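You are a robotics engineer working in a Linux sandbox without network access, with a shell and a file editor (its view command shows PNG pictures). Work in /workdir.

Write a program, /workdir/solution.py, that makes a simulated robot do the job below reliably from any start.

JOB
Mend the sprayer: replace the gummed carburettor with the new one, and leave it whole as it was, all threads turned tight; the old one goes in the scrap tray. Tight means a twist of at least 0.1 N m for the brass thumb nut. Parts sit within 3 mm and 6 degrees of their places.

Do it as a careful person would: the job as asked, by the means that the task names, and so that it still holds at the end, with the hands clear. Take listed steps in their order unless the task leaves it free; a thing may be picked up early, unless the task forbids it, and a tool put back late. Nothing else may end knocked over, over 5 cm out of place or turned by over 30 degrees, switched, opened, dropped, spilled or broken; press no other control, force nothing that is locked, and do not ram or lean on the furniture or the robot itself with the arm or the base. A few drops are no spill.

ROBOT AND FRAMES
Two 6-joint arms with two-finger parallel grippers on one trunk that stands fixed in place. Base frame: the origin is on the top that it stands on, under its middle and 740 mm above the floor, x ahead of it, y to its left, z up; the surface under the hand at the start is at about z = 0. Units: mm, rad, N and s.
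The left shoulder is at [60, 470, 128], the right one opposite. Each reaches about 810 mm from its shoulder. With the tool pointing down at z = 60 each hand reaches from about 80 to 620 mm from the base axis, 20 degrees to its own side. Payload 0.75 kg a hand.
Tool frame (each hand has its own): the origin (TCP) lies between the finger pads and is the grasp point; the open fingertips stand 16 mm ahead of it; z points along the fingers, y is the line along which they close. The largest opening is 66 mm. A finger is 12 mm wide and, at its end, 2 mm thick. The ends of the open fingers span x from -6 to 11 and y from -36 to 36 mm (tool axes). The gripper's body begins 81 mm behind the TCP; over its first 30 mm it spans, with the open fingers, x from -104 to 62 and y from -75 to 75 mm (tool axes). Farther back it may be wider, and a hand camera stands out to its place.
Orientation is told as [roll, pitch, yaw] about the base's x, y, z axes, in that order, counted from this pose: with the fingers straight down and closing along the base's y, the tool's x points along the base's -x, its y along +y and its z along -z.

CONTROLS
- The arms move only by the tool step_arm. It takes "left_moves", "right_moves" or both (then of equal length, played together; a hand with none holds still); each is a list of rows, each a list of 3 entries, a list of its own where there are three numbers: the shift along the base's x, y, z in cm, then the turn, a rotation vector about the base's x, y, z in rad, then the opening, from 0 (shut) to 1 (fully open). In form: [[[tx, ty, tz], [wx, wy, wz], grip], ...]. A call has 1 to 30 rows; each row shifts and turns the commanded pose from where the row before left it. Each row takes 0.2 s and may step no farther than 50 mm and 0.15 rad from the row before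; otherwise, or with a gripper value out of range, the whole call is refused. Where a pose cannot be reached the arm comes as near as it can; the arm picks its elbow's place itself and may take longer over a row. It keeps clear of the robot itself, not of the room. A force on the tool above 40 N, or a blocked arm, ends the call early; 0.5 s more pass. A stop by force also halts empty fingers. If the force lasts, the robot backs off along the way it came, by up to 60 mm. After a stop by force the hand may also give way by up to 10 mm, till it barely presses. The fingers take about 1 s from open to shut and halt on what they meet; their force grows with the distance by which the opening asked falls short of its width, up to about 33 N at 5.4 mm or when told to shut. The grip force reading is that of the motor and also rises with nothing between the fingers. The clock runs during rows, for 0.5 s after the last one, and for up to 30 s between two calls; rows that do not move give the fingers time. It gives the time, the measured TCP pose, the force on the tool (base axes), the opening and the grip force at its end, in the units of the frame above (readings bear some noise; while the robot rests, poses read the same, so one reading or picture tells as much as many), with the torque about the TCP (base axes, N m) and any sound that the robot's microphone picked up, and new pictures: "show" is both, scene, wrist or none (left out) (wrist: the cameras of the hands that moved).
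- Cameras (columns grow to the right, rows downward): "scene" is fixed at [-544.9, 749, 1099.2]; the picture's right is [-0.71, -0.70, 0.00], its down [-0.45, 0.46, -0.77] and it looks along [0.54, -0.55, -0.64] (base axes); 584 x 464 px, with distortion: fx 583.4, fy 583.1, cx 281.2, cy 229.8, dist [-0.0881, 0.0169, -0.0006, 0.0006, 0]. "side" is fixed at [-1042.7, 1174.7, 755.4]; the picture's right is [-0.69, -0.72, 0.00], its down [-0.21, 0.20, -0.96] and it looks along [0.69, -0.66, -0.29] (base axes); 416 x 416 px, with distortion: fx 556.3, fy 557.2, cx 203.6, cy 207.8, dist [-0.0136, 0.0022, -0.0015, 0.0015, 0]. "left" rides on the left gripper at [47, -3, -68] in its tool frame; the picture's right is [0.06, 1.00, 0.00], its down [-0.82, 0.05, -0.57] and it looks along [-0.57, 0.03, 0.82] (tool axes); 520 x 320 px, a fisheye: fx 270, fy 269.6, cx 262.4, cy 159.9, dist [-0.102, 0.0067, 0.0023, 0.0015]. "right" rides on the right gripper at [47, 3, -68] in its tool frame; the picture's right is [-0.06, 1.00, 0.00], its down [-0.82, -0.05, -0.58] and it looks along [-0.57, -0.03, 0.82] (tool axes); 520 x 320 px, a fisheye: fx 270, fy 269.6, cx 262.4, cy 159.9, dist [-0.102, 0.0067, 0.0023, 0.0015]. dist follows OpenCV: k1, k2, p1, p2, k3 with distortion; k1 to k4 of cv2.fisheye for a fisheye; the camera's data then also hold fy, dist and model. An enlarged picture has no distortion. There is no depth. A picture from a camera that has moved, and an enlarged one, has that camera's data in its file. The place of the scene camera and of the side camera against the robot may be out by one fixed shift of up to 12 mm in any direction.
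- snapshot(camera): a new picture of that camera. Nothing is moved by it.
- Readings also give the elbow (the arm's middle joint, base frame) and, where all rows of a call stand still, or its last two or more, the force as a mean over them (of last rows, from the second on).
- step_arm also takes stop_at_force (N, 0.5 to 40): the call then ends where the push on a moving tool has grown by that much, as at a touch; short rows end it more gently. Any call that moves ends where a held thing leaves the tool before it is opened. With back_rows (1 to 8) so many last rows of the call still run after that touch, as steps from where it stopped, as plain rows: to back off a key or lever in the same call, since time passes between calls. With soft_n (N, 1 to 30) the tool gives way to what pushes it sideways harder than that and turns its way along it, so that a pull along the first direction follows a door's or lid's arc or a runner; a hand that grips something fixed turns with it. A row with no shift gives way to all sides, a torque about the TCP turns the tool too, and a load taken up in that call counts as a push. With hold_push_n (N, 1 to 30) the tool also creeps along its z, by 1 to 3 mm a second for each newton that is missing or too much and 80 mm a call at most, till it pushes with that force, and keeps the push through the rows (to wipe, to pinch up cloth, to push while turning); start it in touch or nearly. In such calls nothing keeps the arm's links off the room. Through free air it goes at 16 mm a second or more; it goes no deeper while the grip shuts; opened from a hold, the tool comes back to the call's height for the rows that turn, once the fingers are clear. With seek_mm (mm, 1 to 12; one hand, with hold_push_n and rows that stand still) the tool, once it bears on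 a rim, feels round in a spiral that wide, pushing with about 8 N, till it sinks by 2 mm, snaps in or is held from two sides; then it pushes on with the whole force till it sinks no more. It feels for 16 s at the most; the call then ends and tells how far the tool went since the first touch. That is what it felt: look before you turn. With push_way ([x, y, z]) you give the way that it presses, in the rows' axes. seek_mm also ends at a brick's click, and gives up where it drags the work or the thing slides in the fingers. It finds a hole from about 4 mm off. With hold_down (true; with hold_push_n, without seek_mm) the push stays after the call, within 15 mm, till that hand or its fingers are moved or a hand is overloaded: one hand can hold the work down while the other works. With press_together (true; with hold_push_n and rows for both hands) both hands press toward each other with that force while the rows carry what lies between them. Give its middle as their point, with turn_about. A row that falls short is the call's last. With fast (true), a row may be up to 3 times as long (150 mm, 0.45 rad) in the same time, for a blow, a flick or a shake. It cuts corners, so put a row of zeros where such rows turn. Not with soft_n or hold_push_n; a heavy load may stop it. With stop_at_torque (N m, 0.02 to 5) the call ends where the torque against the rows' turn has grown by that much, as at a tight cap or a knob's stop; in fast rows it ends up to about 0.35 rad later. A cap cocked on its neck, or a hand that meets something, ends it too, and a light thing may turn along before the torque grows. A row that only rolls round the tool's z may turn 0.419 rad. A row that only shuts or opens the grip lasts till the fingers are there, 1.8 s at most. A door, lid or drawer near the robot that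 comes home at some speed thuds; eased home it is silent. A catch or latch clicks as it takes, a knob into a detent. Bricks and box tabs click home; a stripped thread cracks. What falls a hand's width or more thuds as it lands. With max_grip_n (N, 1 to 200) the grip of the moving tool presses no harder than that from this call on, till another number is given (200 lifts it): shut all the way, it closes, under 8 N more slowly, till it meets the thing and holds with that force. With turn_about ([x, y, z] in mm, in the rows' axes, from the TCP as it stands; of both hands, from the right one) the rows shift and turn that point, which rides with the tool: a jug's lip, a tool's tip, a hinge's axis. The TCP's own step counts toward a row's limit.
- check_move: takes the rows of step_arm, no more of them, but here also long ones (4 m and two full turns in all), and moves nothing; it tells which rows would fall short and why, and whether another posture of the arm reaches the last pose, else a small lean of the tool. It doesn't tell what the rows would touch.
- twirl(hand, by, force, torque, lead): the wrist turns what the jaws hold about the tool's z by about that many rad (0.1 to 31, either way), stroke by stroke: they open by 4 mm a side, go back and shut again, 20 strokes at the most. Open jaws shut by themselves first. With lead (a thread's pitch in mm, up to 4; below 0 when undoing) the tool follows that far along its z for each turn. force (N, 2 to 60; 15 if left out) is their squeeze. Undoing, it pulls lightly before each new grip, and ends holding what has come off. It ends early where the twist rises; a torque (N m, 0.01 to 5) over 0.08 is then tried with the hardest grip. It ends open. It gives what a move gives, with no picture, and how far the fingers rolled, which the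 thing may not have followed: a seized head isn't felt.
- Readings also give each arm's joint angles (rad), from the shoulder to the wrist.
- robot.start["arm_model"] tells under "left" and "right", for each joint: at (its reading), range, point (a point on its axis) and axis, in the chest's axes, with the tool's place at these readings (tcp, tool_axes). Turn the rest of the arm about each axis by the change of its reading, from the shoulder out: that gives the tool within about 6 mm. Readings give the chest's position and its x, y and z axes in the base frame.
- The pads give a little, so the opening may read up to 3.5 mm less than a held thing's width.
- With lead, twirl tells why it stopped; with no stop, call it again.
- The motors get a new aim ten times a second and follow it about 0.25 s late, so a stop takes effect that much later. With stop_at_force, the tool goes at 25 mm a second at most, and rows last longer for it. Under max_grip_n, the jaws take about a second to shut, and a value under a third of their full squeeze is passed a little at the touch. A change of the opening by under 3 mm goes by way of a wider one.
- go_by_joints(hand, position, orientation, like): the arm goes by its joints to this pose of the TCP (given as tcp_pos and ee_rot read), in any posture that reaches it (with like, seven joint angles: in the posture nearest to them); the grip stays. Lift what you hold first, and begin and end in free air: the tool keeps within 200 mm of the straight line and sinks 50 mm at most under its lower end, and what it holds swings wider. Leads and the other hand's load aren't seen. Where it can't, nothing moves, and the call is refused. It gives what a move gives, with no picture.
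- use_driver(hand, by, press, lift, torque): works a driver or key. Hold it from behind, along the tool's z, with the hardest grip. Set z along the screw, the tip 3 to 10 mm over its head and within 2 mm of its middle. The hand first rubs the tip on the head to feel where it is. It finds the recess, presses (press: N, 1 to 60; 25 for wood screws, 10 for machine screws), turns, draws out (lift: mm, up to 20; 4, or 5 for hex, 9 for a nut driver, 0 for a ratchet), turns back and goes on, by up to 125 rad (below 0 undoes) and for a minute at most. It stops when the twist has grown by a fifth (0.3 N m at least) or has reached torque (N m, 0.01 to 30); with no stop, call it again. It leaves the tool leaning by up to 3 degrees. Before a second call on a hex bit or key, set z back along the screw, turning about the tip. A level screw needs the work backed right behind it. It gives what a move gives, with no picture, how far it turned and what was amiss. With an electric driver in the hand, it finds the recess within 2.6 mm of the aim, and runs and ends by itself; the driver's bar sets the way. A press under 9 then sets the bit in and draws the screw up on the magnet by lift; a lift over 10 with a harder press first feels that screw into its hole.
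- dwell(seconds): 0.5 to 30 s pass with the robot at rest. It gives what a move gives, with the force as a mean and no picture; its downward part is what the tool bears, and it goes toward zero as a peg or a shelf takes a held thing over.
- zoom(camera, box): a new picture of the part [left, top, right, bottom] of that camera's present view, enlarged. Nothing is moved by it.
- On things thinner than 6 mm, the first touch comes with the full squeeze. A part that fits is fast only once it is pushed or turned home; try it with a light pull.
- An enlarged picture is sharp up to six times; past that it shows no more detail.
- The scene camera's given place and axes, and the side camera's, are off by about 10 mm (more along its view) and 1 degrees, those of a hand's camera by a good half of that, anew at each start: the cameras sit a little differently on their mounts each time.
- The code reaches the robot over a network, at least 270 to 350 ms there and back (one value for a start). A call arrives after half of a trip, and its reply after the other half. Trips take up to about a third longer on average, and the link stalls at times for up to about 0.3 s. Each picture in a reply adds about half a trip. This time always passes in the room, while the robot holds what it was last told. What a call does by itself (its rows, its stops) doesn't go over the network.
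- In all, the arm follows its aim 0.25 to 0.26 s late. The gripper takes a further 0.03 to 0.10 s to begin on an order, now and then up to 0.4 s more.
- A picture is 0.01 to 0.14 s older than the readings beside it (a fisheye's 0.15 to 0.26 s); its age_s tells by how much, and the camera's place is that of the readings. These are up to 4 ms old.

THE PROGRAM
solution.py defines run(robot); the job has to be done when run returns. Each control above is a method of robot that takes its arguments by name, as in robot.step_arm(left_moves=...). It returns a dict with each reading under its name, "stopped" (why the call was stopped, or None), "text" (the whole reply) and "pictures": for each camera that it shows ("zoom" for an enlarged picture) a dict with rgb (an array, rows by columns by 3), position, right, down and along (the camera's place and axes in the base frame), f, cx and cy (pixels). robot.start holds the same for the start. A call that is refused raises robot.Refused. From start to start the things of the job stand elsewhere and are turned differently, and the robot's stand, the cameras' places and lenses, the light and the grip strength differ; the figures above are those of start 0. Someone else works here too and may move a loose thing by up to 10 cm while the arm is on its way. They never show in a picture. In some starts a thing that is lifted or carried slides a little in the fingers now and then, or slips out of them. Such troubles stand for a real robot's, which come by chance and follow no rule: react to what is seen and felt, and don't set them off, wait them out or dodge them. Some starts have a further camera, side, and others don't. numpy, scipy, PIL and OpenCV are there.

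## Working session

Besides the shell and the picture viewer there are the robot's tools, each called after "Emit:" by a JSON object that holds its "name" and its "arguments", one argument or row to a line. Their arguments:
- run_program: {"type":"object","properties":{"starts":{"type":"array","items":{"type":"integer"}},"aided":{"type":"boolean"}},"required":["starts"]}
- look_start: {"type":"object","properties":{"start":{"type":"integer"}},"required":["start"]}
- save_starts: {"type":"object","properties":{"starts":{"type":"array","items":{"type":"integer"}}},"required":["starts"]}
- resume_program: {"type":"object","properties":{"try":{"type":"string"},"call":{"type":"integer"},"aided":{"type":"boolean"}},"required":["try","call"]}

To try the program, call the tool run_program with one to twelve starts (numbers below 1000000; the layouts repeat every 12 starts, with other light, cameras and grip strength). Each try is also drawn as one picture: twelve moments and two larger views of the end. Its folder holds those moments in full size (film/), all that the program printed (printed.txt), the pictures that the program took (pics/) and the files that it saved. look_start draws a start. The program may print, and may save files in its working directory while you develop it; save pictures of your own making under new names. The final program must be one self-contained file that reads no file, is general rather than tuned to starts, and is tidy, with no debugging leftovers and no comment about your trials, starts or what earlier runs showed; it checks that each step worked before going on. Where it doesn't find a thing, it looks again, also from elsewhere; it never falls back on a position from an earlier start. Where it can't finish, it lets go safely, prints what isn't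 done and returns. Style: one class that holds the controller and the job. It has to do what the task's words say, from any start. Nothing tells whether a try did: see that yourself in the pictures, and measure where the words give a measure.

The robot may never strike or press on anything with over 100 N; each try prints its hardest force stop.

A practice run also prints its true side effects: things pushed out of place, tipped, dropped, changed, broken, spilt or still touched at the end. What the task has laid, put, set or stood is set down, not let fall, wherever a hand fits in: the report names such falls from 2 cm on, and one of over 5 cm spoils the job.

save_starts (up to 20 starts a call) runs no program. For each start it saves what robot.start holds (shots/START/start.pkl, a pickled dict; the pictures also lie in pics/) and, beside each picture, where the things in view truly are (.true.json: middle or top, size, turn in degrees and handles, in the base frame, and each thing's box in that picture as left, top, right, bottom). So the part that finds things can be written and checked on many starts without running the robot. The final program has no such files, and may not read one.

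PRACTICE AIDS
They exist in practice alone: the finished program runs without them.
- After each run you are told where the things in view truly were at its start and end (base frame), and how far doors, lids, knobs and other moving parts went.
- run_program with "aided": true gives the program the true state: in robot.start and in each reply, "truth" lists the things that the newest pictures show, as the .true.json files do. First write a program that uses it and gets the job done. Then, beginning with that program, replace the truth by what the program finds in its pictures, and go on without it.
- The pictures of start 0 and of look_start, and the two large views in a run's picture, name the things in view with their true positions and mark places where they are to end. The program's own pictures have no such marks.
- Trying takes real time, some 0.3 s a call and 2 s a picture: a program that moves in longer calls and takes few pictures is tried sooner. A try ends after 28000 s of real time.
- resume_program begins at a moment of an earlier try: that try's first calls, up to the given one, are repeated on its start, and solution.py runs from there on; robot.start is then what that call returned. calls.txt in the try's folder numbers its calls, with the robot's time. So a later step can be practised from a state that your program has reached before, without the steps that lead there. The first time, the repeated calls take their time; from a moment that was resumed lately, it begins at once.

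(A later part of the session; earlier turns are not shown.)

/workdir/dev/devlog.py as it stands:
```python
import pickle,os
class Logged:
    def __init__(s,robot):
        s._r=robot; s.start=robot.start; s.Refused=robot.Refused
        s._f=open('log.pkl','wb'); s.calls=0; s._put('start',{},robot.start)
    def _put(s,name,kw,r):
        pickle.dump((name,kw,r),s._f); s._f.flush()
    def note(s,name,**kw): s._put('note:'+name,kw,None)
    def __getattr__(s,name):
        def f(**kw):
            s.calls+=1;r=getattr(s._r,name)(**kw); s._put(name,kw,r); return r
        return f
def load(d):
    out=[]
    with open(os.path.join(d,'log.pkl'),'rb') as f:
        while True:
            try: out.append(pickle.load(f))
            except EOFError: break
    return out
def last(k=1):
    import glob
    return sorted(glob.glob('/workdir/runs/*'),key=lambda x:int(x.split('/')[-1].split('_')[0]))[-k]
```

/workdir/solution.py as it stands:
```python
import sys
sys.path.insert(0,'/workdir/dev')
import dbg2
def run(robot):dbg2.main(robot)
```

```bash
cd /workdir && sed -n 1000,1561p prog.py
```

```text
        self.play(hand, steps((0, 0, STUD_TIP + 12 - self.height(part)), pace=5))
        self.rise(hand, 246 + part.T[2, 3])
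        self.check_hold(part)

    def pick_up(self, part, room, grasp, hand):
        """Takes a part from the bench; where it lies elsewhere than thought, it only notes that."""
        if room < -8:
            part.at = "lost"
            raise RuntimeError(f"there is no room for a hand at the {part.name}")
        self.grip[hand] = grasp.jaws / JAWS
        self.travel(hand, self.hover(hand, part.T @ grasp.T))
        before = part.T
        view = self.look(hand)
        if not (self.find(part, [view], before, 130) and self.measure(part, view)):
            self.mistaken.append(part.T)
            part.at, part.T = "lost", before
            return
        if apart(part.T, before) > 15 or abs(wrap(yaw_of(part.T) - yaw_of(before))) > 0.3:
            return
        self.go(hand, raised(part.T @ grasp.T, part.height + 14))
        if not self.measure(part, self.look(hand)):
            return self.rise(hand, HOVER + 30)
        self.close_in(hand, part, part.T @ grasp.T)
        self.grasp(hand, grasp)
        self.mistaken.clear()
        part.at, part.T = hand, inv(self.tool(hand)) @ part.T
        self.rise(hand, self.tool(hand)[2, 3] + 24, 8)
        self.rise(hand, HOVER)
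        self.check_hold(part)

    def set_down(self, part, spot):
        hand = part.at
        self.travel(hand, self.hover(hand, spot @ inv(part.T)))
        self.check_hold(part)
        self.go(hand, raised(spot, 42) @ inv(part.T))
        self.aim(hand, raised(spot, 36) @ inv(part.T), 2.5, 6)
        self.right_up(hand, spot @ inv(part.T), 10)
        if self.lower(part, spot[2, 3] + max(TIPS - part.T[2, 3], 0)) > 6:
            self.check_hold(part)
        if min(self.height(part), self.tool(hand)[2, 3] - TIPS) > spot[2, 3] + 7.5:
            self.taken.append(spot)
            if part is self.old:
                self.tray.at = "lost"
            raise RuntimeError(f"something is in the way under the {part.name}")
        self.release(part, "bench")
        self.rise(hand, HOVER + 20)
        if part is self.old:
            self.note_scrapped(hand)

    def note_scrapped(self, hand):
        """Looks whether the old carburettor lies in the tray."""
        if self.in_tray() and not self.stays(self.tray, self.look(hand)):
            self.seek(self.tray)
        if self.in_tray():
            self.old.at = "tray"

    def in_tray(self):
        return (abs(carry(inv(self.tray.T), self.old.T[:3, 3])[:2]) < (52, 42)).all()

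    def lower(self, part, z, force=7, touch=True):
        """Lowers a held part to the height z, and on till it bears; tells how far above z it has stopped."""
        hand = part.at
        for _ in range(4):
            before = self.height(part)
            if touch and before > z + 12:
                self.play(hand, steps((0, 0, z + 7 - before), pace=4), stop_at_force=12)
            if not touch or self.height(part) < z + 12:
                self.play(hand, steps((0, 0, z - self.height(part) - 14 * touch), pace=1.3), stop_at_force=force)
            if self.height(part) < z + 2 or self.height(part) > before - 1:
                break
        return self.height(part) - z

    # ------------------------------------------------------------ choosing grasps, spots and ways

    def obstacles(self, but=None):
        boxes = list(ROBOT)
        if self.main:
            top = 220 if any(nut.at == "engine" for nut in self.nuts) else STUD_TIP
            on = [b for part in self.parts if part.at == "engine" and part is not but for b in placed(part.seat, part.boxes)]
            boxes += placed(self.engine(), ENGINE + on + [box(-30, 30, -18, 18, 0, CARB_Z), box(-25, 25, -3, 3, 0, top)])
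        return boxes + [b for thing in self.things if thing.at == "bench" and thing is not but for b in placed(thing.T, thing.boxes)]

    def reaches(self, hand, T, slack=0.0):
        q = joints(hand, T)
        q = q - joint_error(q, self.errors(hand))
        return bool((q > LEAST + slack).all() and (q < MOST - slack).all())

    def eased(self, hand, T):
        """T, leant about the TCP as far as it takes to keep the upper arm off a wall at the bench's end."""
        x, y = unit(T[:2, 3] - shoulder(hand)[:2])
        leant = T
        for _ in range(40):
            if overhang(joints(hand, leant)) < self.edge[hand]:
                break
            leant = pose(T[:3, 3], twist((0, 0, 0, -0.02 * y, 0.02 * x, 0))[:3, :3] @ leant[:3, :3])
        return leant

    def ceiling(self, hand, T, z):
        """T raised to the height z, or as near to it as the arm gets with ease."""
        while z > T[2, 3] and not self.reaches(hand, self.eased(hand, raised(T, z - T[2, 3])), self.slack):
            z -= 6
        return self.eased(hand, raised(T, max(z - T[2, 3], 0)))

    def hover(self, hand, T):
        return self.ceiling(hand, T, T[2, 3] + HOVER)

    def rooms(self, hand, poses, boxes, opening, load=()):
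        """At each pose of the tool, the least gap between the boxes and the arm with the boxes that it carries."""
        held = np.concatenate([np.zeros((0, 3))] + [skin(b) for b in load])
        balls = [arm_balls(hand, T, opening, joints(hand, T)) for T in poses]
        P = np.concatenate([np.r_[centres, carry(T, held)] for T, (centres, _) in zip(poses, balls)])
        gaps = np.minimum(distance(boxes, P), self.edge[hand] + 15 + SIDE[hand] * P[:, 1])
        return (gaps.reshape(len(poses), -1) - np.r_[balls[0][1], np.zeros(len(held))]).min(1)

    def shaft(self, hand, T, boxes, opening, load=()):
        """The room on the way straight down to T."""
        poses = [T] + [self.eased(hand, raised(T, dz)) for dz in (25, 50, 80)]
        if overhang(joints(hand, T)) > self.edge[hand] + 5 or not all(self.reaches(hand, T) for T in poses):
            return -999.0
        return self.rooms(hand, poses, boxes, opening, load).min()

    def serves(self, part, grasp):
        """Whether the part can be fitted with that grasp."""
        return grasp.handy and (part is not self.new or self.reaches(self.main, self.engine(250) @ grasp.T))

    def best_grasp(self, hand, part, T, serving=False):
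        """The room that the best grasp of the part at T leaves, and that grasp."""
        boxes, here = self.obstacles(part), joints(hand, self.reading(hand))[5]
        rated = []
        for grasp in part.grasps:
            if not serving or self.serves(part, grasp):
                room = min(self.shaft(hand, T @ grasp.T, boxes, grasp.jaws), ROOM)
                bother = 16 * np.arccos(-grasp.T[2, 2]) + 0.3 * abs(joints(hand, T @ grasp.T)[5] - here)
                bother += 0.1 * abs(grasp.T[0, 3]) + 3 * max(6 - room, 0)
                rated.append((room - bother, room, grasp))
        return max(rated, key=lambda r: r[0])[1:]

    def tray_spot(self, hand, part, held):
        """The room at the best place in the tray for a part held like that, and that place."""
        boxes = self.obstacles(part)
        rated = []
        for x, y in ((0, 0), (14, 0), (-14, 0), (0, 8), (0, -8)):
            for turn in angles(12):
                spot = self.tray.T @ level(x, y, 4, turn)
                tool = spot @ inv(held)
                room = min(self.shaft(hand, tool, boxes, JAWS, placed(held, part.boxes)), ROOM)
                bother = 0.2 * np.hypot(x, y) + 0.5 * abs(joints(hand, tool)[5] - joints(hand, self.reading(hand))[5])
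                rated.append((room - bother, room, spot))
        return max(rated, key=lambda r: r[0])[1:]

    def free_spot(self, part, taker=None):
        """A bare piece of the bench with room to put the held part down, and for the taker to pick it up."""
        hand = part.at
        boxes, held = self.obstacles(), placed(part.T, part.boxes)
        xy = ground(self.engine()[:2, 3], 330, 5)
        other = plan(self.overview, "other", xy, 0)
        size = 2 * int(max(np.linalg.norm(skin(b)[:, :2], axis=1).max() for b in part.boxes) / 5) + 5
        bare, foreign, around = (cv2.blur(np.float32(cells), (n, n), borderType=cv2.BORDER_CONSTANT)[::3, ::3].ravel()
                                 for cells, n in ((other < 0, size), (other > 0.5, size), (other > 0.5, size + 16)))
        xy = xy[::3, ::3].reshape(-1, 2)
        cost = 0.6 * np.linalg.norm(xy - self.engine()[:2, 3], axis=1) + 400 * (1 - bare) + 1500 * around
        cost += 1e4 * ((bare < 0.5) | (foreign > 0.06) | (xy[:, 0] < 2.5 * size - 40))
        for h in {hand, taker or hand}:
            reach = np.linalg.norm(xy - shoulder(h)[:2], axis=1)
            cost += abs(reach - np.clip(reach, 260, 400)) + 1e4 * ((reach > 580) | (reach < 180))
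        near = [(thing.T, 115 if thing is self.tray else 70) for thing in self.things[:-1] if thing.at == "bench"]
        for T, least in near + [(T, 70) for T in self.taken]:
            gap = np.linalg.norm(xy - T[:2, 3], axis=1) - least
            cost += np.maximum(50 - gap, 0) * 2 + 1e4 * (gap < 0)
        here = joints(hand, self.reading(hand))[5]
        best = (0.0, None)
        for i in np.argsort(cost)[:min((cost < 1e4).sum(), 120)]:
            spots = [level(*xy[i], 0, turn) for turn in angles(12)]
            for spot in sorted(spots, key=lambda S: abs(joints(hand, S @ inv(part.T))[5] - here)):
                room = self.shaft(hand, spot @ inv(part.T), boxes, self.hold[hand].jaws, held)
                if taker and room > best[0]:
                    room = min(room, self.best_grasp(taker, part, spot, serving=True)[0])
                if room > best[0]:
                    best = (room, spot)
                if room >= (ROOM if taker else 2.5 * ROOM):
                    return spot
        if best[1] is None:
            raise RuntimeError(f"there is no free place for the {part.name}")
        return best[1]

    def way(self, hand, start, goal, cruise, turn, bow):
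        """Tool poses that go up to the cruising height, across in an arc that bows sideways, and down to the goal."""
        leans = [rotvec(rz(-heading(T)) @ T[:3, :3] @ DOWN) for T in (start, goal)]
        d = goal[:3, 3] - start[:3, 3]
        aside = bow * unit(np.array([-d[1], d[0], 0]))
        poses = [start]
        for s in np.linspace(0, 1, int(max((np.linalg.norm(d) + 2 * abs(bow)) / 27, abs(turn) / 0.135)) + 2):
            lean = Rotation.from_rotvec(leans[0] * (1 - s) + leans[1] * s).as_matrix()
            T = pose(start[:3, 3] + s * d + np.sin(np.pi * s) * aside, rz(heading(start) + s * turn) @ lean @ DOWN)
            poses.append(self.ceiling(hand, raised(T, min(start[2, 3], goal[2, 3], 110) - T[2, 3]), max(T[2, 3], cruise)))
        return poses + [goal]

    def travel(self, hand, goal):
        """Takes the hand to the goal by the lowest way that leaves room, with the other hand out of the way."""
        if apart(self.tool(OTHER[hand]), self.home(OTHER[hand])) > 40:
            self.rest(OTHER[hand])
        self.follow(hand, goal)

    def follow(self, hand, goal):
        start, part = self.tool(hand), self.load(hand)
        boxes, held = self.obstacles(), placed(part.T, part.boxes) if part else ()
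        opening = max(self.opening(hand), self.grip[hand] * JAWS)
        first, last = self.rooms(hand, [start, goal], boxes, opening, held)
        a, b = joints(hand, start), joints(hand, goal)
        turn = SIDE[hand] * (b[0] - a[0] - b[5] + a[5])
        turn += wrap(heading(goal) - heading(start) - turn)
        best = (-999.0, None)
        for bow, cruise in product((0, 60, -60, 130, -130), (0, 150, 210, 280, 330)):
            poses = self.way(hand, start, goal, cruise, turn, bow)
            rooms = self.rooms(hand, poses, boxes, opening, held)
            if rooms.min() > min(first, last, 5) - 3 and all(self.reaches(hand, T) for T in poses[2:-1]):
                needs = [min(1.3 * ROOM, first + 0.2 * apart(T, start), last + 0.2 * apart(T, goal)) for T in poses]
                best = max(best, ((rooms - needs).min(), poses), key=lambda r: r[0])
                if best[0] > -3:
                    break
        if best[1] is None:
            raise RuntimeError("there is no free way for the hand")
        read = [self.as_read(hand, T) for T in best[1]]
        self.play(hand, [step for A, B in zip(read, read[1:]) if np.linalg.norm(A - B) > 1e-3
                         for step in steps(*between(A, B), pace=32)])

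    @staticmethod
    def home(hand):
        return downward(300, -410 * SIDE[hand], 325)

    def rest(self, hand):
        self.follow(hand, self.home(hand))

    # ------------------------------------------------------------ moving

    def play(self, hand, moves, **options):
        """Plays shifts and turns, or, for a plain number, sets the jaws; tells whether an asked-for stop ended it."""
        for i in range(0, len(moves), 30):
            rows, told = [], self.told[hand]
            for move in moves[i:i + 30]:
                if np.isscalar(move):
                    self.grip[hand], move = move / JAWS, np.zeros((2, 3))
                rows.append([(move[0] / 10).tolist(), move[1].tolist(), float(self.grip[hand])])
                told = Rotation.from_rotvec(move[1]).as_matrix() @ told
            self.now = self.robot.step_arm(**{hand + "_moves": rows}, **options)
            stopped = self.now["stopped"]
            if "out of reach" in self.now["text"]:
                stopped, self.slack = "the arm cannot follow", self.slack + SLACK / 2
            felt = bool(stopped) and "stop_at_force" in options and "changed by" in stopped
            self.told[hand] = told if felt or not stopped else self.reading(hand)[:3, :3]
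            if felt or (stopped and "stop_at_torque" in options and "torque" in stopped):
                return True
            if stopped and "upper arm" in stopped:
                self.edge[hand] = overhang(joints(hand, self.tool(hand))) - 15
            if stopped:
                raise RuntimeError(stopped)
        return False

    def gap(self, hand, T):
        return between(self.reading(hand), self.as_read(hand, self.eased(hand, T)))

    def go(self, hand, T):
        self.play(hand, steps(*self.gap(hand, T), pace=18))

    def rise(self, hand, z, pace=25):
        here = self.tool(hand)
        lift, turn = between(here, self.ceiling(hand, here, z))
        if lift[2] > 3:
            self.play(hand, steps(lift, turn, pace))

    def right_up(self, hand, T, height):
        """Takes out, on the way down to that height over T, any lean that the tool needs higher up."""
        if np.linalg.norm(between(self.tool(hand), T)[1]) > 0.06:
            self.play(hand, steps(*self.gap(hand, raised(T, height)), pace=3), stop_at_force=12)

    def aim(self, hand, T, within, height=3):
        """Brings the tool to T from above, so that the joints' friction is the same as on the way down that follows."""
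        up = np.array([0, 0, 10.0])
        for k in range(8):
            d, w = self.gap(hand, T)
            near = np.linalg.norm(d[:2]) < within + 0.05 * k and abs(d[2]) < height
            if k and near and np.linalg.norm(w) < 0.015 * (1 + within):
                return
            gain = 1.0 if k < 2 else 0.8
            self.play(hand, steps(gain * d + up, gain * w, 12) + steps(-up, pace=2.5))

    # ------------------------------------------------------------ where the hands are

    def reading(self, hand):
        e = self.now[hand + "_ee_rot"]
        return pose(self.now[hand + "_tcp_pos"], rz(e[2]) @ ry(e[1]) @ rx(e[0]) @ DOWN)

    def opening(self, hand):
        return self.now[hand + "_opening"]

    def errors(self, hand, belief=None):
        belief = self.belief if belief is None else belief
        return belief[:15] if hand == "left" else belief[15:30]

    def tool(self, hand):
        q = joints(hand, self.reading(hand))
        return forward(hand, q + joint_error(q, self.errors(hand)))

    def as_read(self, hand, T):
        true = q = joints(hand, T)
        for _ in range(3):
            q = true - joint_error(q, self.errors(hand))
        return forward(hand, q)

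    def eye(self, hand, belief=None):
        return twist(self.errors(hand, belief)[9:]) @ self.mount[hand]

    def camera(self, view, belief=None):
        q = view.joints + joint_error(view.joints, self.errors(view.hand, belief))
        return forward(view.hand, q) @ self.eye(view.hand, belief)

    def engine(self, z=0.0, belief=None):
        x, y, yaw = (self.belief if belief is None else belief)[30:]
        return level(x, y, z, yaw)

    # ------------------------------------------------------------ seeing

    def find_mount(self, hand, picture):
        """Finds where the hand's camera sits from how it sees the fingers; tells how well they match."""
        view = make_view(picture)
        given = inv(self.reading(hand)) @ view.pose
        shape = finger_shape(self.opening(hand))
        P, D = shape[0].lines[::2, :3], shape[0].lines[::2, 3:]
        _, n = edge_pixels(view, inv(given), P, D)
        s = np.arange(-15, 15.1, 1.5)
        shifts = np.stack(np.meshgrid(s, s, s), -1).reshape(-1, 3)
        grey = cv2.GaussianBlur(view.tone[..., 2], (0, 0), 1.3)
        uv = project(view, carry(inv(given), P - shifts[:, None]))
        score = np.tanh(abs(sample(grey, uv + 2.5 * n) - sample(grey, uv - 2.5 * n)) * 1.5).mean(1)
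        fits = []
        for _ in range(4):
            shift = shifts[score.argmax()]
            score[np.linalg.norm(shifts - shift, axis=1) < 3] = 0
            T = inv(pose(shift) @ given)
            fits.append(fit(view, T, shape, T, sigmas(5, 5, 5, 0.02, 0.02, 0.02)))
        best = max(fits, key=lambda f: f.score)
        self.mount[hand] = inv(best.T)
        return best.score

    def paint(self, camera, view):
        """Gives the view its colours; the bench has the commonest tint between the two arms' feet."""
        uv, seen = lookup(view, ground((120, 0), 400, 8)[:, 32:68], 0)
        tints = sample(view.tone, uv)[seen]
        counts = np.histogram2d(tints[:, 0], tints[:, 1], 120, [[-1.2, 1.2]] * 2)[0]
        self.tints[camera] = self.tints.get(camera, 0) + cv2.GaussianBlur(counts, (0, 0), 1.5)
        view.colours = colours(view, np.array(divmod(self.tints[camera].argmax(), 120)) * 0.02 - 1.19)
        return view

    def look(self, hand, load=True):
        """A new picture of that hand's camera, blind where the fingers and their load are."""
        view = make_view(self.robot.snapshot(camera=hand)["pictures"][hand])
        view.hand, view.joints = hand, joints(hand, self.reading(hand))
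        view.pose = self.camera(view)
        view.blind = finger_mask(view, self.eye(hand), self.opening(hand))
        rows, columns = np.indices(view.blind.shape)
        view.blind |= np.hypot(columns - view.c[0], rows - view.c[1]) > 0.93 * view.f[0]
        part = self.load(hand)
        if part and load:
            view.blind |= covered(view, placed(self.tool(hand) @ part.T, part.boxes))
        return self.paint(hand, view)

    def unmasked(self, views, but=None):
        """The views by the newest belief, blind where they show a known thing other than that one."""
        views = [SimpleNamespace(**{**vars(view), "pose": self.camera(view)}) for view in views]
        for view in views:
            view.blind = view.blind | covered(view, self.obstacles(but))
        return views

    def find(self, thing, views, near, radius):
        """Looks for a thing on the bench by its colours."""
        cell = 8 if thing is self.leaflet else 4 if thing is self.tray else 2.5
        for T, score in search(self.unmasked(views, thing), thing.pattern, near[:2, 3], radius, cell, thing.turns):
            if score > 0.3 and all(apart(T, wrong) > 18 for wrong in self.mistaken):
                if thing.kind == "shell" and abs(wrap(yaw_of(T) - yaw_of(near))) > np.pi / 2:
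                    T = T @ level(0, 0, 0, np.pi)
                thing.at, thing.T = "bench", T
                return True
        thing.at, thing.T = "lost", near
        return False

    def stays(self, tray, view):
        """Whether as much of the tray as the view shows is where it was; if not, it counts as lost."""
        views, xy = self.unmasked([view], tray), tray.T[:2, 3]
        there = search(views, tray.pattern, xy, 13, 4, yaw_of(tray.T) + np.array([-0.13, 0, 0.13]))[0][1]
        if there < max(0.8 * search(views, tray.pattern, xy, 130, 4, tray.turns)[0][1], 0.08):
            tray.at = "lost"
        return tray.at == "bench"

    def locate(self, view, shape, where, fixed, least=0.55):
        """Finds shape near where(belief), learns the arm's errors from it and returns its pose, or None.

        Of a thing that is not fixed, only its height and that it lies level tell about the arm.
        """
        def expected(belief):
            return inv(self.camera(view, belief)) @ where(belief)

        T0 = expected(self.belief)
        J = np.array([untwist(inv(T0) @ expected(self.belief + e)) for e in np.eye(33) * 1e-5]).T / 1e-5
        spread = J @ self.spread @ J.T + sigmas(0.4, 0.4, 0.6, 0.006, 0.006, 0.006)
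        prior = spread if fixed else spread + sigmas(4, 4, 0, 0, 0, 0.12)
        depth = np.linalg.norm(T0[:3, 3])
        reach = np.clip(2.5 * np.sqrt(prior[0, 0] + prior[1, 1]) * view.f[0] / depth, 8, 40)
        turn, near = np.sqrt(prior[5, 5]), np.sqrt(prior[2, 2]) / depth
        turns = np.linspace(-2, 2, 2 * min(int(turn / 0.04), 4) + 1) * turn if turn > 0.04 else [0]
        scales = 1 + np.array([-1, 0, 1]) * near if near > 0.03 else [1]
        starts = [T0] + slide(view, T0, shape, int(reach), turns, scales)[:3]
        best = best_fit(view, starts, shape, T0, prior)
        if best.score < least:
            return None
        if not fixed:
            spread = spread + sigmas(100, 100, 0, 0, 0, 3)
        weight = np.linalg.inv(spread + np.linalg.inv(best.information + np.eye(6) * 1e-6))
        self.belief = self.belief + self.spread @ J.T @ np.linalg.solve(spread, untwist(inv(T0) @ best.T))
        self.spread = self.spread - self.spread @ J.T @ weight @ J @ self.spread
        return self.camera(view) @ best.T

    def measure(self, part, view):
        """Finds the exact place of a part that lies on the bench."""
        T = self.locate(view, part.shape(), lambda _: part.T, False)
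        if T is not None:
            part.T = lying(part, T)
        return T is not None

    def inspect(self, hand, view=None):
        """Checks that the engine's top holds the parts that it should, and notes again where it is."""
        on = [part for part in self.parts if part.at == "engine"]
        flat = [part for part in on if part.kind != "nut"]
        top = flat[-1].seat[2, 3] + flat[-1].height if flat else CARB_Z
        shape = flat[-1].shape(-flat[-1].height) if flat else flange_shape(0)
        shape += [solid for nut in self.nuts if nut.at == "engine" for solid in nut.shape(0, nut.seat[0, 3])]
        shape += stud_shape(0, STUD_TIP - top)
        self.spread[30:, 30:] += sigmas(0.3, 0.3, 0.003)
        return self.locate(view or self.look(hand), shape, lambda belief: self.engine(top, belief), True) is not None

    def sits(self, part, within=2):
        """Whether the part is seen that close over its seat."""
        view = self.look(self.main)
        seat = inv(view.pose) @ self.engine() @ part.seat
        spread = sigmas(0.7, 0.7, within, 0.01, 0.01, 0.01)
        best = best_fit(view, [seat @ level(0, 0, z) for z in np.arange(0, within, 3)], part.shape(), seat, spread)
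        return best.score > 0.5 and abs((inv(seat) @ best.T)[2, 3]) < within

    def confirms(self, check):
        """Whether check() holds, seen from here or else with the wrist rolled aside."""
        if check():
            return True
        hand = self.main
        turn = np.copysign(1.0, -SIDE[hand] * joints(hand, self.reading(hand))[5])
        self.play(hand, self.roll(hand, turn))
        seen = check()
        self.play(hand, self.roll(hand, -turn))
        return seen

    def look_around(self, hand, place):
        """Six pictures in a circle, from over a place."""
        views = []
        out = place[:2, 3] - shoulder(hand)[:2]
        turns = np.linspace(-2.6, 2.6, 6) * (1 if joints(hand, self.reading(hand))[5] * SIDE[hand] > 0 else -1)
        self.travel(hand, downward(*place[:3, 3], np.arctan2(out[1], out[0]) + turns[0]))
        views.append(self.look(hand))
        for turn in np.diff(turns):
            self.play(hand, self.roll(hand, -turn))
            views.append(self.look(hand))
        return views

    def lookout(self, hand, T, short=0.0):
        """A pose high over T, or as near to that as the hand gets at this height, clear of the robot's post."""
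        out = np.array([max(T[0, 3], 90), T[1, 3]]) - shoulder(hand)[:2]
        xy = shoulder(hand)[:2] + unit(out) * np.clip(np.linalg.norm(out) - short, 310, 435)
        return downward(*xy, 315, np.arctan2(out[1], out[0]))

    def find_engine(self, hand, guess):
        self.travel(hand, self.lookout(hand, guess, 50))
        view = self.look(hand)
        for T, score in search([view], ENGINE_TOP, guess[:2, 3], 130, 2.5, angles(24, np.pi)):
            if self.main is None:
                self.belief[30:] = *T[:2, 3], yaw_of(T)
                self.spread[30:, 30:] = sigmas(25, 25, 0.15)
            if score > 0.35 and self.inspect(hand, view):
                self.glimpses[hand] = view
                return True
        return False

    def guesses(self):
        """Places where the engine may stand: by the fixed cameras, then by the hands' own."""
        middle = np.array([200.0, 0.0])
        views = [self.paint(camera, make_view(picture))
                 for camera, picture in self.robot.start["pictures"].items() if camera not in SIDE]
        found = [search([view], ENGINE_FAR, middle, 400, 6, angles(24))[0] for view in views]
        yield from (T for T, _ in sorted(found, key=lambda f: -f[1]))
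        for hand in SIDE:
            for view in self.look_around(hand, self.lookout(hand, level(*middle, 0))):
                T, score = search([view], ENGINE_TOP, middle, 300, 2.5, angles(24, np.pi))[0]
                if score > 0.35:
                    yield T

    def survey(self):
        """Finds the engine with both hands' cameras, then looks round the bench from above it."""
        if self.main is None:
            for hand in SIDE:
                self.find_mount(hand, self.robot.start["pictures"][hand])
            for guess in self.guesses():
                if self.find_engine("left" if guess[1, 3] < 0 else "right", guess):
                    break
            else:
                raise RuntimeError("the engine is not found")
            self.main = "left" if self.engine()[1, 3] > 0 else "right"
        if not self.find_engine(self.main, self.engine()):
            raise RuntimeError("the engine is not seen again")
        views = self.look_around(self.main, self.lookout(self.main, self.engine()))
        for view in views:
            self.inspect(self.main, view)
        for view in views:
            view.pose = self.camera(view)
        self.belief[32] = yaw_of(search(views, COWL, self.engine()[:2, 3], 6, 3, self.belief[32] + angles(2))[0][0])
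        views += self.glimpses.values()
        for thing in (self.leaflet, self.tray, self.new):
            self.find(thing, views, self.engine(), 450)
        self.overview = self.unmasked(views)
        for hand in SIDE:
            self.find_edge(hand)
        for thing in (self.tray, self.new):
            if thing.at == "lost":
                self.seek(thing)

    def find_edge(self, hand):
        """Notes how far the bench goes on beyond that arm's foot."""
        ys = np.arange(FOOT, 665, 6)
        xy = np.stack(np.meshgrid(np.arange(170, 330, 8.0), -SIDE[hand] * ys), -1)
        bare = plan(self.overview, "other", xy, 0).mean(1) < -0.3
        self.edge[hand] = ys[max(np.cumprod(bare).sum() - 7, 0)]

    def on_studs(self, part):
        """Looks whether a part that was lost over the engine has come down on the studs."""
        if apart(part.T, self.engine()) > 60:
            return False
        hand = self.main
        self.travel(hand, self.wound(self.engine(262), 0))
        part.at = "engine"
        if not (self.inspect(hand) and self.sits(part, THREAD + 2 if part.kind == "nut" else 2)):
            part.at = "lost"
        return part.at == "engine"

    def seek(self, thing):
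        """Looks for a lost thing: on its seat, round its last place, then all over the bench."""
        if any(thing is part for part in self.parts) and self.on_studs(thing):
            return
        nearer = min(SIDE, key=lambda h: np.linalg.norm(thing.T[:2, 3] - shoulder(h)[:2]))
        for hand, place, radius in ((nearer, thing.T, 200), (self.main, self.engine(), 450), (OTHER[self.main], self.engine(), 450)):
            if self.find(thing, self.look_around(hand, self.lookout(hand, place)), thing.T, radius):
                return
        self.mistaken.clear()
        raise RuntimeError(f"the {thing.name} is not found")


def run(robot):
    Mechanic(robot).work()
```

```bash
cd /workdir && cat sm.sh; cat dev/dbg2.py; ls runs/029_start308; grep -n -i "fell\|fall\|drop" runs/029_start3{08,11}/*.txt | head -20; cp prog.py solution.py
```

```text
#!/bin/bash
# sm.sh rundir : short summary
grep -n "^==\|RECOVER\|check_hold\|held\|inspect\|measure\|sits" $1/trace.txt | awk '{$1=$1};1' | sed 's/^\([0-9]*\): /\1:/' | awk '/held/{printf " | %s",substr($0,index($0,"held"));next}{printf "\n%s",substr($0,1,110)}' | head -${2:-120}; echo
import pickle,os,sys,time,numpy as np,cv2
sys.path.insert(0,'/workdir');sys.path.insert(0,'/workdir/dev')
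import prog
from prog import *
from devlog import Logged
np.set_printoptions(precision=1,suppress=True,linewidth=220)
def ang(T):return np.degrees(Rotation.from_matrix(T[:3,:3]@DOWN).as_euler('xyz'))
def xyy(T):return np.r_[T[:3,3],np.degrees(yaw_of(T))]
class Log:
    f=None;n=0;dir='fits';fits=[];dump=None;job=''
def log(*a):
    print(*a,file=Log.f or sys.stdout,flush=True)
_fit=prog.fit
def fit_(view,T,shape,prior,spread,*a):
    r=_fit(view,T,shape,prior,spread,*a);r.spread=spread;Log.fits.append((view,shape,prior,r));return r
prog.fit=fit_
_search=prog.search
def search_(views,pattern,centre,radius,cell,turns):
    t=time.time();r=_search(views,pattern,centre,radius,cell,turns);T,s=r[0];log('    search',len(views),pattern[0][0],'%.2f'%s,xyy(T),'%.1fs'%(time.time()-t),'next %.2f'%r[1][1]);return r
prog.search=search_
def draw(tag):
    if not Log.fits:return
    view,shape,prior,b=max(Log.fits,key=lambda f:f[3].score-.004*f[3].doubt);Log.fits=[]
    x=untwist(inv(prior)@b.T)
    log('    fit',Log.n,tag,'%.2f'%b.score,'doubt %.1f'%b.doubt,x[:3],np.degrees(x[3:]))
    if Log.dir:
        im=cv2.resize(view.rgb,None,fx=2,fy=2,interpolation=cv2.INTER_CUBIC)
        P,_=outline(view,b.T,shape)
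        for p in (project(view,carry(b.T,P))+.5)*2-.5:cv2.circle(im,(int(round(p[0])),int(round(p[1]))),1,(0,255,0),-1)
        os.makedirs(Log.dir,exist_ok=True);cv2.imwrite('%s/%03d_%s.jpg'%(Log.dir,Log.n,tag.replace(' ','_')),im[...,::-1])
    if Log.dump:
        pickle.dump(dict(n=Log.n,tag=tag,job=Log.job,rgb=view.rgb,f=view.f,c=view.c,dist=view.dist,blind=np.packbits(view.blind),T=b.T,prior=prior,spread=b.spread,shape=shape,score=b.score,doubt=b.doubt),Log.dump);Log.dump.flush()
    Log.n+=1
class Dbg(Mechanic):
    first=0;last=99
    def play(s,h,moves,**o):
        f=sys._getframe(1).f_code.co_name
        if f in('go','rise'):f=sys._getframe(2).f_code.co_name+'.'+f
        try:return Mechanic.play(s,h,moves,**o)
        finally:
            r=s.now;T=s.tool(h)
            log('%3d t=%.0f %s %s n=%d'%(s.robot.calls,r['t'],h[0],f,len(moves)),T[:3,3],ang(T),'F',np.array(r[h+'_force']),'Mz',r[h+'_ft_torque'][2],'o',r[h+'_opening'],'g',r[h+'_grip_force'],(r['stopped'] or '')[11:75],*[l for l in r['text'].split('\n') if not l.startswith(('left','right','chest','t:','stopped'))])
    def jobs(s):return Mechanic.jobs(s)[s.first:s.last]
    def persist(s,what,*a):
        names=[j[0] for j in Mechanic.jobs(s)]
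        if what in names and hasattr(s.robot,'_r'):
            pickle.dump({k:v for k,v in vars(s).items() if k not in('robot','first','last') and (k!='overview' or names.index(what)==1)},open('ck%d.pkl'%names.index(what),'wb'))
        Log.job=what;log('==',what,'calls',s.robot.calls,'t=%.0f'%s.now['t'],'real %.0f'%(time.time()-s.t0))
        return Mechanic.persist(s,what,*a)
    def recover(s):
        log('RECOVER',[(p.name,p.at) for p in s.things]);Mechanic.recover(s)
for name in('locate','check_hold','sits','find_mount'):
    def wrapm(name):
        def f(s,*a,**k):
            Log.fits=[];tag=name if name!='locate' else sys._getframe(1).f_code.co_name
            try:return getattr(Mechanic,name)(s,*a,**k)
            finally:
                draw(tag)
                if name=='check_hold':log('      held',a[0].T[:3,3],ang(a[0].T))
        return f
    setattr(Dbg,name,wrapm(name))
def main(robot,ck=None,first=0,last=99,cls=Dbg,calls=0):
    Log.f=open('trace.txt','w');Log.n=0;Log.dump=open('fits.pkl','wb')
    m=cls(Logged(robot));m.first,m.last=first,last;m.robot.calls=calls
    if ck:
        m.overview=pickle.load(open(os.path.dirname(ck)+'/ck1.pkl','rb'))['overview']
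        vars(m).update(pickle.load(open(ck,'rb')))
        if 't' in robot.start:m.now=robot.start
    m.t0=time.time()
    m.work();log('END real %.0f'%(time.time()-m.t0))
    return m
calls.txt
ck0.pkl
ck1.pkl
ck10.pkl
ck2.pkl
ck3.pkl
ck4.pkl
ck5.pkl
ck6.pkl
ck7.pkl
ck8.pkl
ck9.pkl
film
film.png
fits
fits.pkl
log.pkl
pics
printed.txt
solution.py
trace.txt
```

```bash
cd /workdir && grep -n -B12 -A28 "RECOVER" runs/029_start308/trace.txt | cut -c1-190; 
```

```text
154-136 t=327 l lower n=17 [332.8 272.7  19.3] [-0.3  0.5 59.8] F [ 2.1 -1.8  1.1] Mz -0.02 o 54.8 g 32.8 row 10 (left hand): the force on the tool changed by as much as 
155-137 t=328 l release n=1 [332.6 272.6  19.3] [-0.3  0.5 60. ] F [ 2.7 -1.4 -0.8] Mz -0.02 o 66.0 g 0.0 
156-138 t=330 l set_down.rise n=5 [331.8 275.  113.1] [ 0.6  0.5 59.7] F [-0.1  0.1 -5.3] Mz -0.02 o 66.0 g 0.1 
157-== take off the filter housing calls 138 t=330 real 446
158-139 t=336 l follow n=27 [153.   50.5 268.6] [ -1.8   1.2 -89.6] F [ 1.6 -7.9  7.4] Mz 0.0 o 66.0 g 0.0 
159-    fit 19 inspect 0.92 doubt 1.6 [0.4 0.2 0.6] [ 0.1 -0.1 -0. ]
160-141 t=340 l close_in.go n=3 [147.9  55.7 215.4] [ -0.6   0.9 -89.9] F [  4.2 -16.    3.9] Mz -0.04 o 66.0 g 0.0 
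161-142 t=342 l aim n=5 [148.8  56.7 213.1] [  0.3   0.  -89.7] F [  3.5 -15.4   4.1] Mz 0.01 o 66.0 g 0.1 
162-143 t=344 l close_in n=7 [148.5  57.  193.4] [  0.3  -0.1 -89.8] F [  2.2 -13.5   4.1] Mz -0.02 o 66.0 g 0.0 
163-144 t=345 l close_in n=2 [148.5  57.3 188.7] [  0.3  -0.1 -89.8] F [  2.  -13.9   3.2] Mz -0.02 o 66.0 g 0.1 
164-145 t=347 l grasp n=1 [148.5  57.5 188.6] [  0.4  -0.5 -89.7] F [  2.  -11.1   2.9] Mz 0.01 o 55.1 g 32.8 
165-146 t=350 l take_off n=11 [148.4  58.7 237.7] [  0.4  -0.4 -89.8] F [ 1.6 -6.9  5.2] Mz -0.02 o 0.0 g 26.1 row 11 (left hand): the held thing left the tool; the commanded 
166:RECOVER [('gummed carburettor', 'engine'), ('new carburettor', 'bench'), ('filter housing with its foam', 'left'), ('filter cover', 'bench'), ('thumb nut', 'bench'), ('thumb nut', 'bench
167-147 t=352 l recover n=1 [148.4  58.8 237.3] [  0.4  -0.3 -89.8] F [ 1.3 -3.9  2.5] Mz -0.01 o 35.9 g 0.1 
168-148 t=353 l recover.rise n=2 [147.9  60.8 277.8] [  0.4  -0.1 -89.6] F [-3.5 13.1 -7.6] Mz 0.02 o 35.9 g 0.1 
169-149 t=354 r recover n=1 [ 302.8 -406.7  331.8] [ 0.2 -0.6 -1.8] F [ 0.7  0.1 -0.1] Mz -0.04 o 66.1 g 0.1 
170-150 t=355 l follow n=2 [149.   56.7 262.8] [  0.4  -0.2 -78.4] F [ 1.7 -6.2  5.5] Mz 0.01 o 35.9 g 0.1 
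171-    fit 20 inspect 0.85 doubt 6.0 [-0.9 -0.1  0.2] [-0.1  0.   0.2]
172-    fit 21 sits 0.90 doubt 8.4 [-0.7 -0.   0. ] [-0.2 -0.5  0.2]
173-153 t=360 l follow n=2 [148.1  57.4 262.1] [ -0.3   0.1 -89.2] F [-1.4  3.1 -2.1] Mz -0.01 o 66.1 g 0.1 
174-    fit 22 inspect 0.93 doubt 7.5 [-0.5 -0.1  0. ] [-0.1 -0.1  0.2]
175-155 t=362 l close_in.go n=3 [148.4  56.6 214.8] [ -0.4   0.9 -89.8] F [  3.7 -15.5   3.5] Mz 0.0 o 66.1 g 0.1 
176-156 t=364 l aim n=5 [148.9  56.7 215.2] [  0.   -0.3 -89.5] F [  1.9 -13.1   4.4] Mz 0.01 o 66.1 g 0.0 
177-157 t=367 l close_in n=8 [149.3  57.1 194.7] [  0.1  -0.2 -89.4] F [  3.2 -11.8   4.7] Mz -0.05 o 66.1 g 0.0 
178-158 t=368 l close_in n=2 [149.2  57.4 188.9] [  0.1  -0.2 -89.6] F [  3.  -12.6   3.5] Mz 0.02 o 66.1 g 0.1 
179-159 t=370 l grasp n=1 [149.1  57.5 188.3] [  0.2  -0.5 -89.5] F [ 0.9 -2.5  0.2] Mz -0.04 o 55.0 g 33.1 
180-160 t=373 l take_off n=11 [148.   58.8 241. ] [  0.2  -0.5 -89.6] F [-2.4  9.2 -6.2] Mz 0.0 o 55.0 g 32.7 
181-161 t=374 l take_off.rise n=1 [148.3  60.8 263.5] [  0.3  -0.8 -89.7] F [-3.8 12.4 -7.3] Mz 0.01 o 55.0 g 32.7 
182-    fit 23 check_hold 0.98 doubt 3.4 [-0.2  0.   0.9] [-0.1  0.  -0.1]
183-      held [ 2.8  0.  15.3] [0.3 0.5 0.2]
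184-163 t=384 l follow n=17 [103.3 266.5 124. ] [   0.4   -1.5 -119.4] F [ 1.4 -0.9  4.7] Mz 0.03 o 55.0 g 33.2 
185-    fit 24 check_hold 1.00 doubt 3.4 [ 0.2  0.1 -0.1] [ 0.1 -0.   0. ]
186-      held [ 2.6  0.1 15.4] [0.1 0.4 0.1]
187-165 t=389 l set_down.go n=4 [103.2 266.8  58.6] [   0.2   -0.2 -120.2] F [ 1.5 -0.5  4.2] Mz 0.04 o 55.0 g 33.2 
188-166 t=392 l aim n=5 [102.2 267.7  51.5] [   0.1   -0.5 -119.9] F [-0.7 -1.   4.3] Mz -0.06 o 55.0 g 32.7 
189-167 t=394 l lower n=8 [102.9 267.3  22.8] [   0.1   -0.6 -119.8] F [-0.8 -1.1  3.9] Mz -0.04 o 55.0 g 32.7 
190-168 t=396 l lower n=16 [102.7 266.5  17.3] [   0.2   -0.7 -119. ] F [ 0.3 -0.9  2.2] Mz 0.0 o 55.0 g 32.8 row 7 (left hand): the force on the tool changed by as much as w
191-169 t=398 l release n=1 [100.7 267.4  17.7] [  -0.2   -0.7 -118.8] F [-2.3  1.4  7.3] Mz 0.12 o 64.8 g 0.0 
192-170 t=400 l set_down.rise n=5 [100.9 269.7 114.8] [  -0.6   -0.2 -119.7] F [-0.5  0.1 -6.8] Mz 0.03 o 65.9 g 0.1 
193-== put the gummed carburettor in the scrap tray calls 170 t=400 real 546
194-171 t=405 l follow n=23 [151.   54.3 263.5] [ 1.7 -0.8  0.1] F [ 1.  -6.   6.6] Mz -0.02 o 65.9 g 0.0 
```

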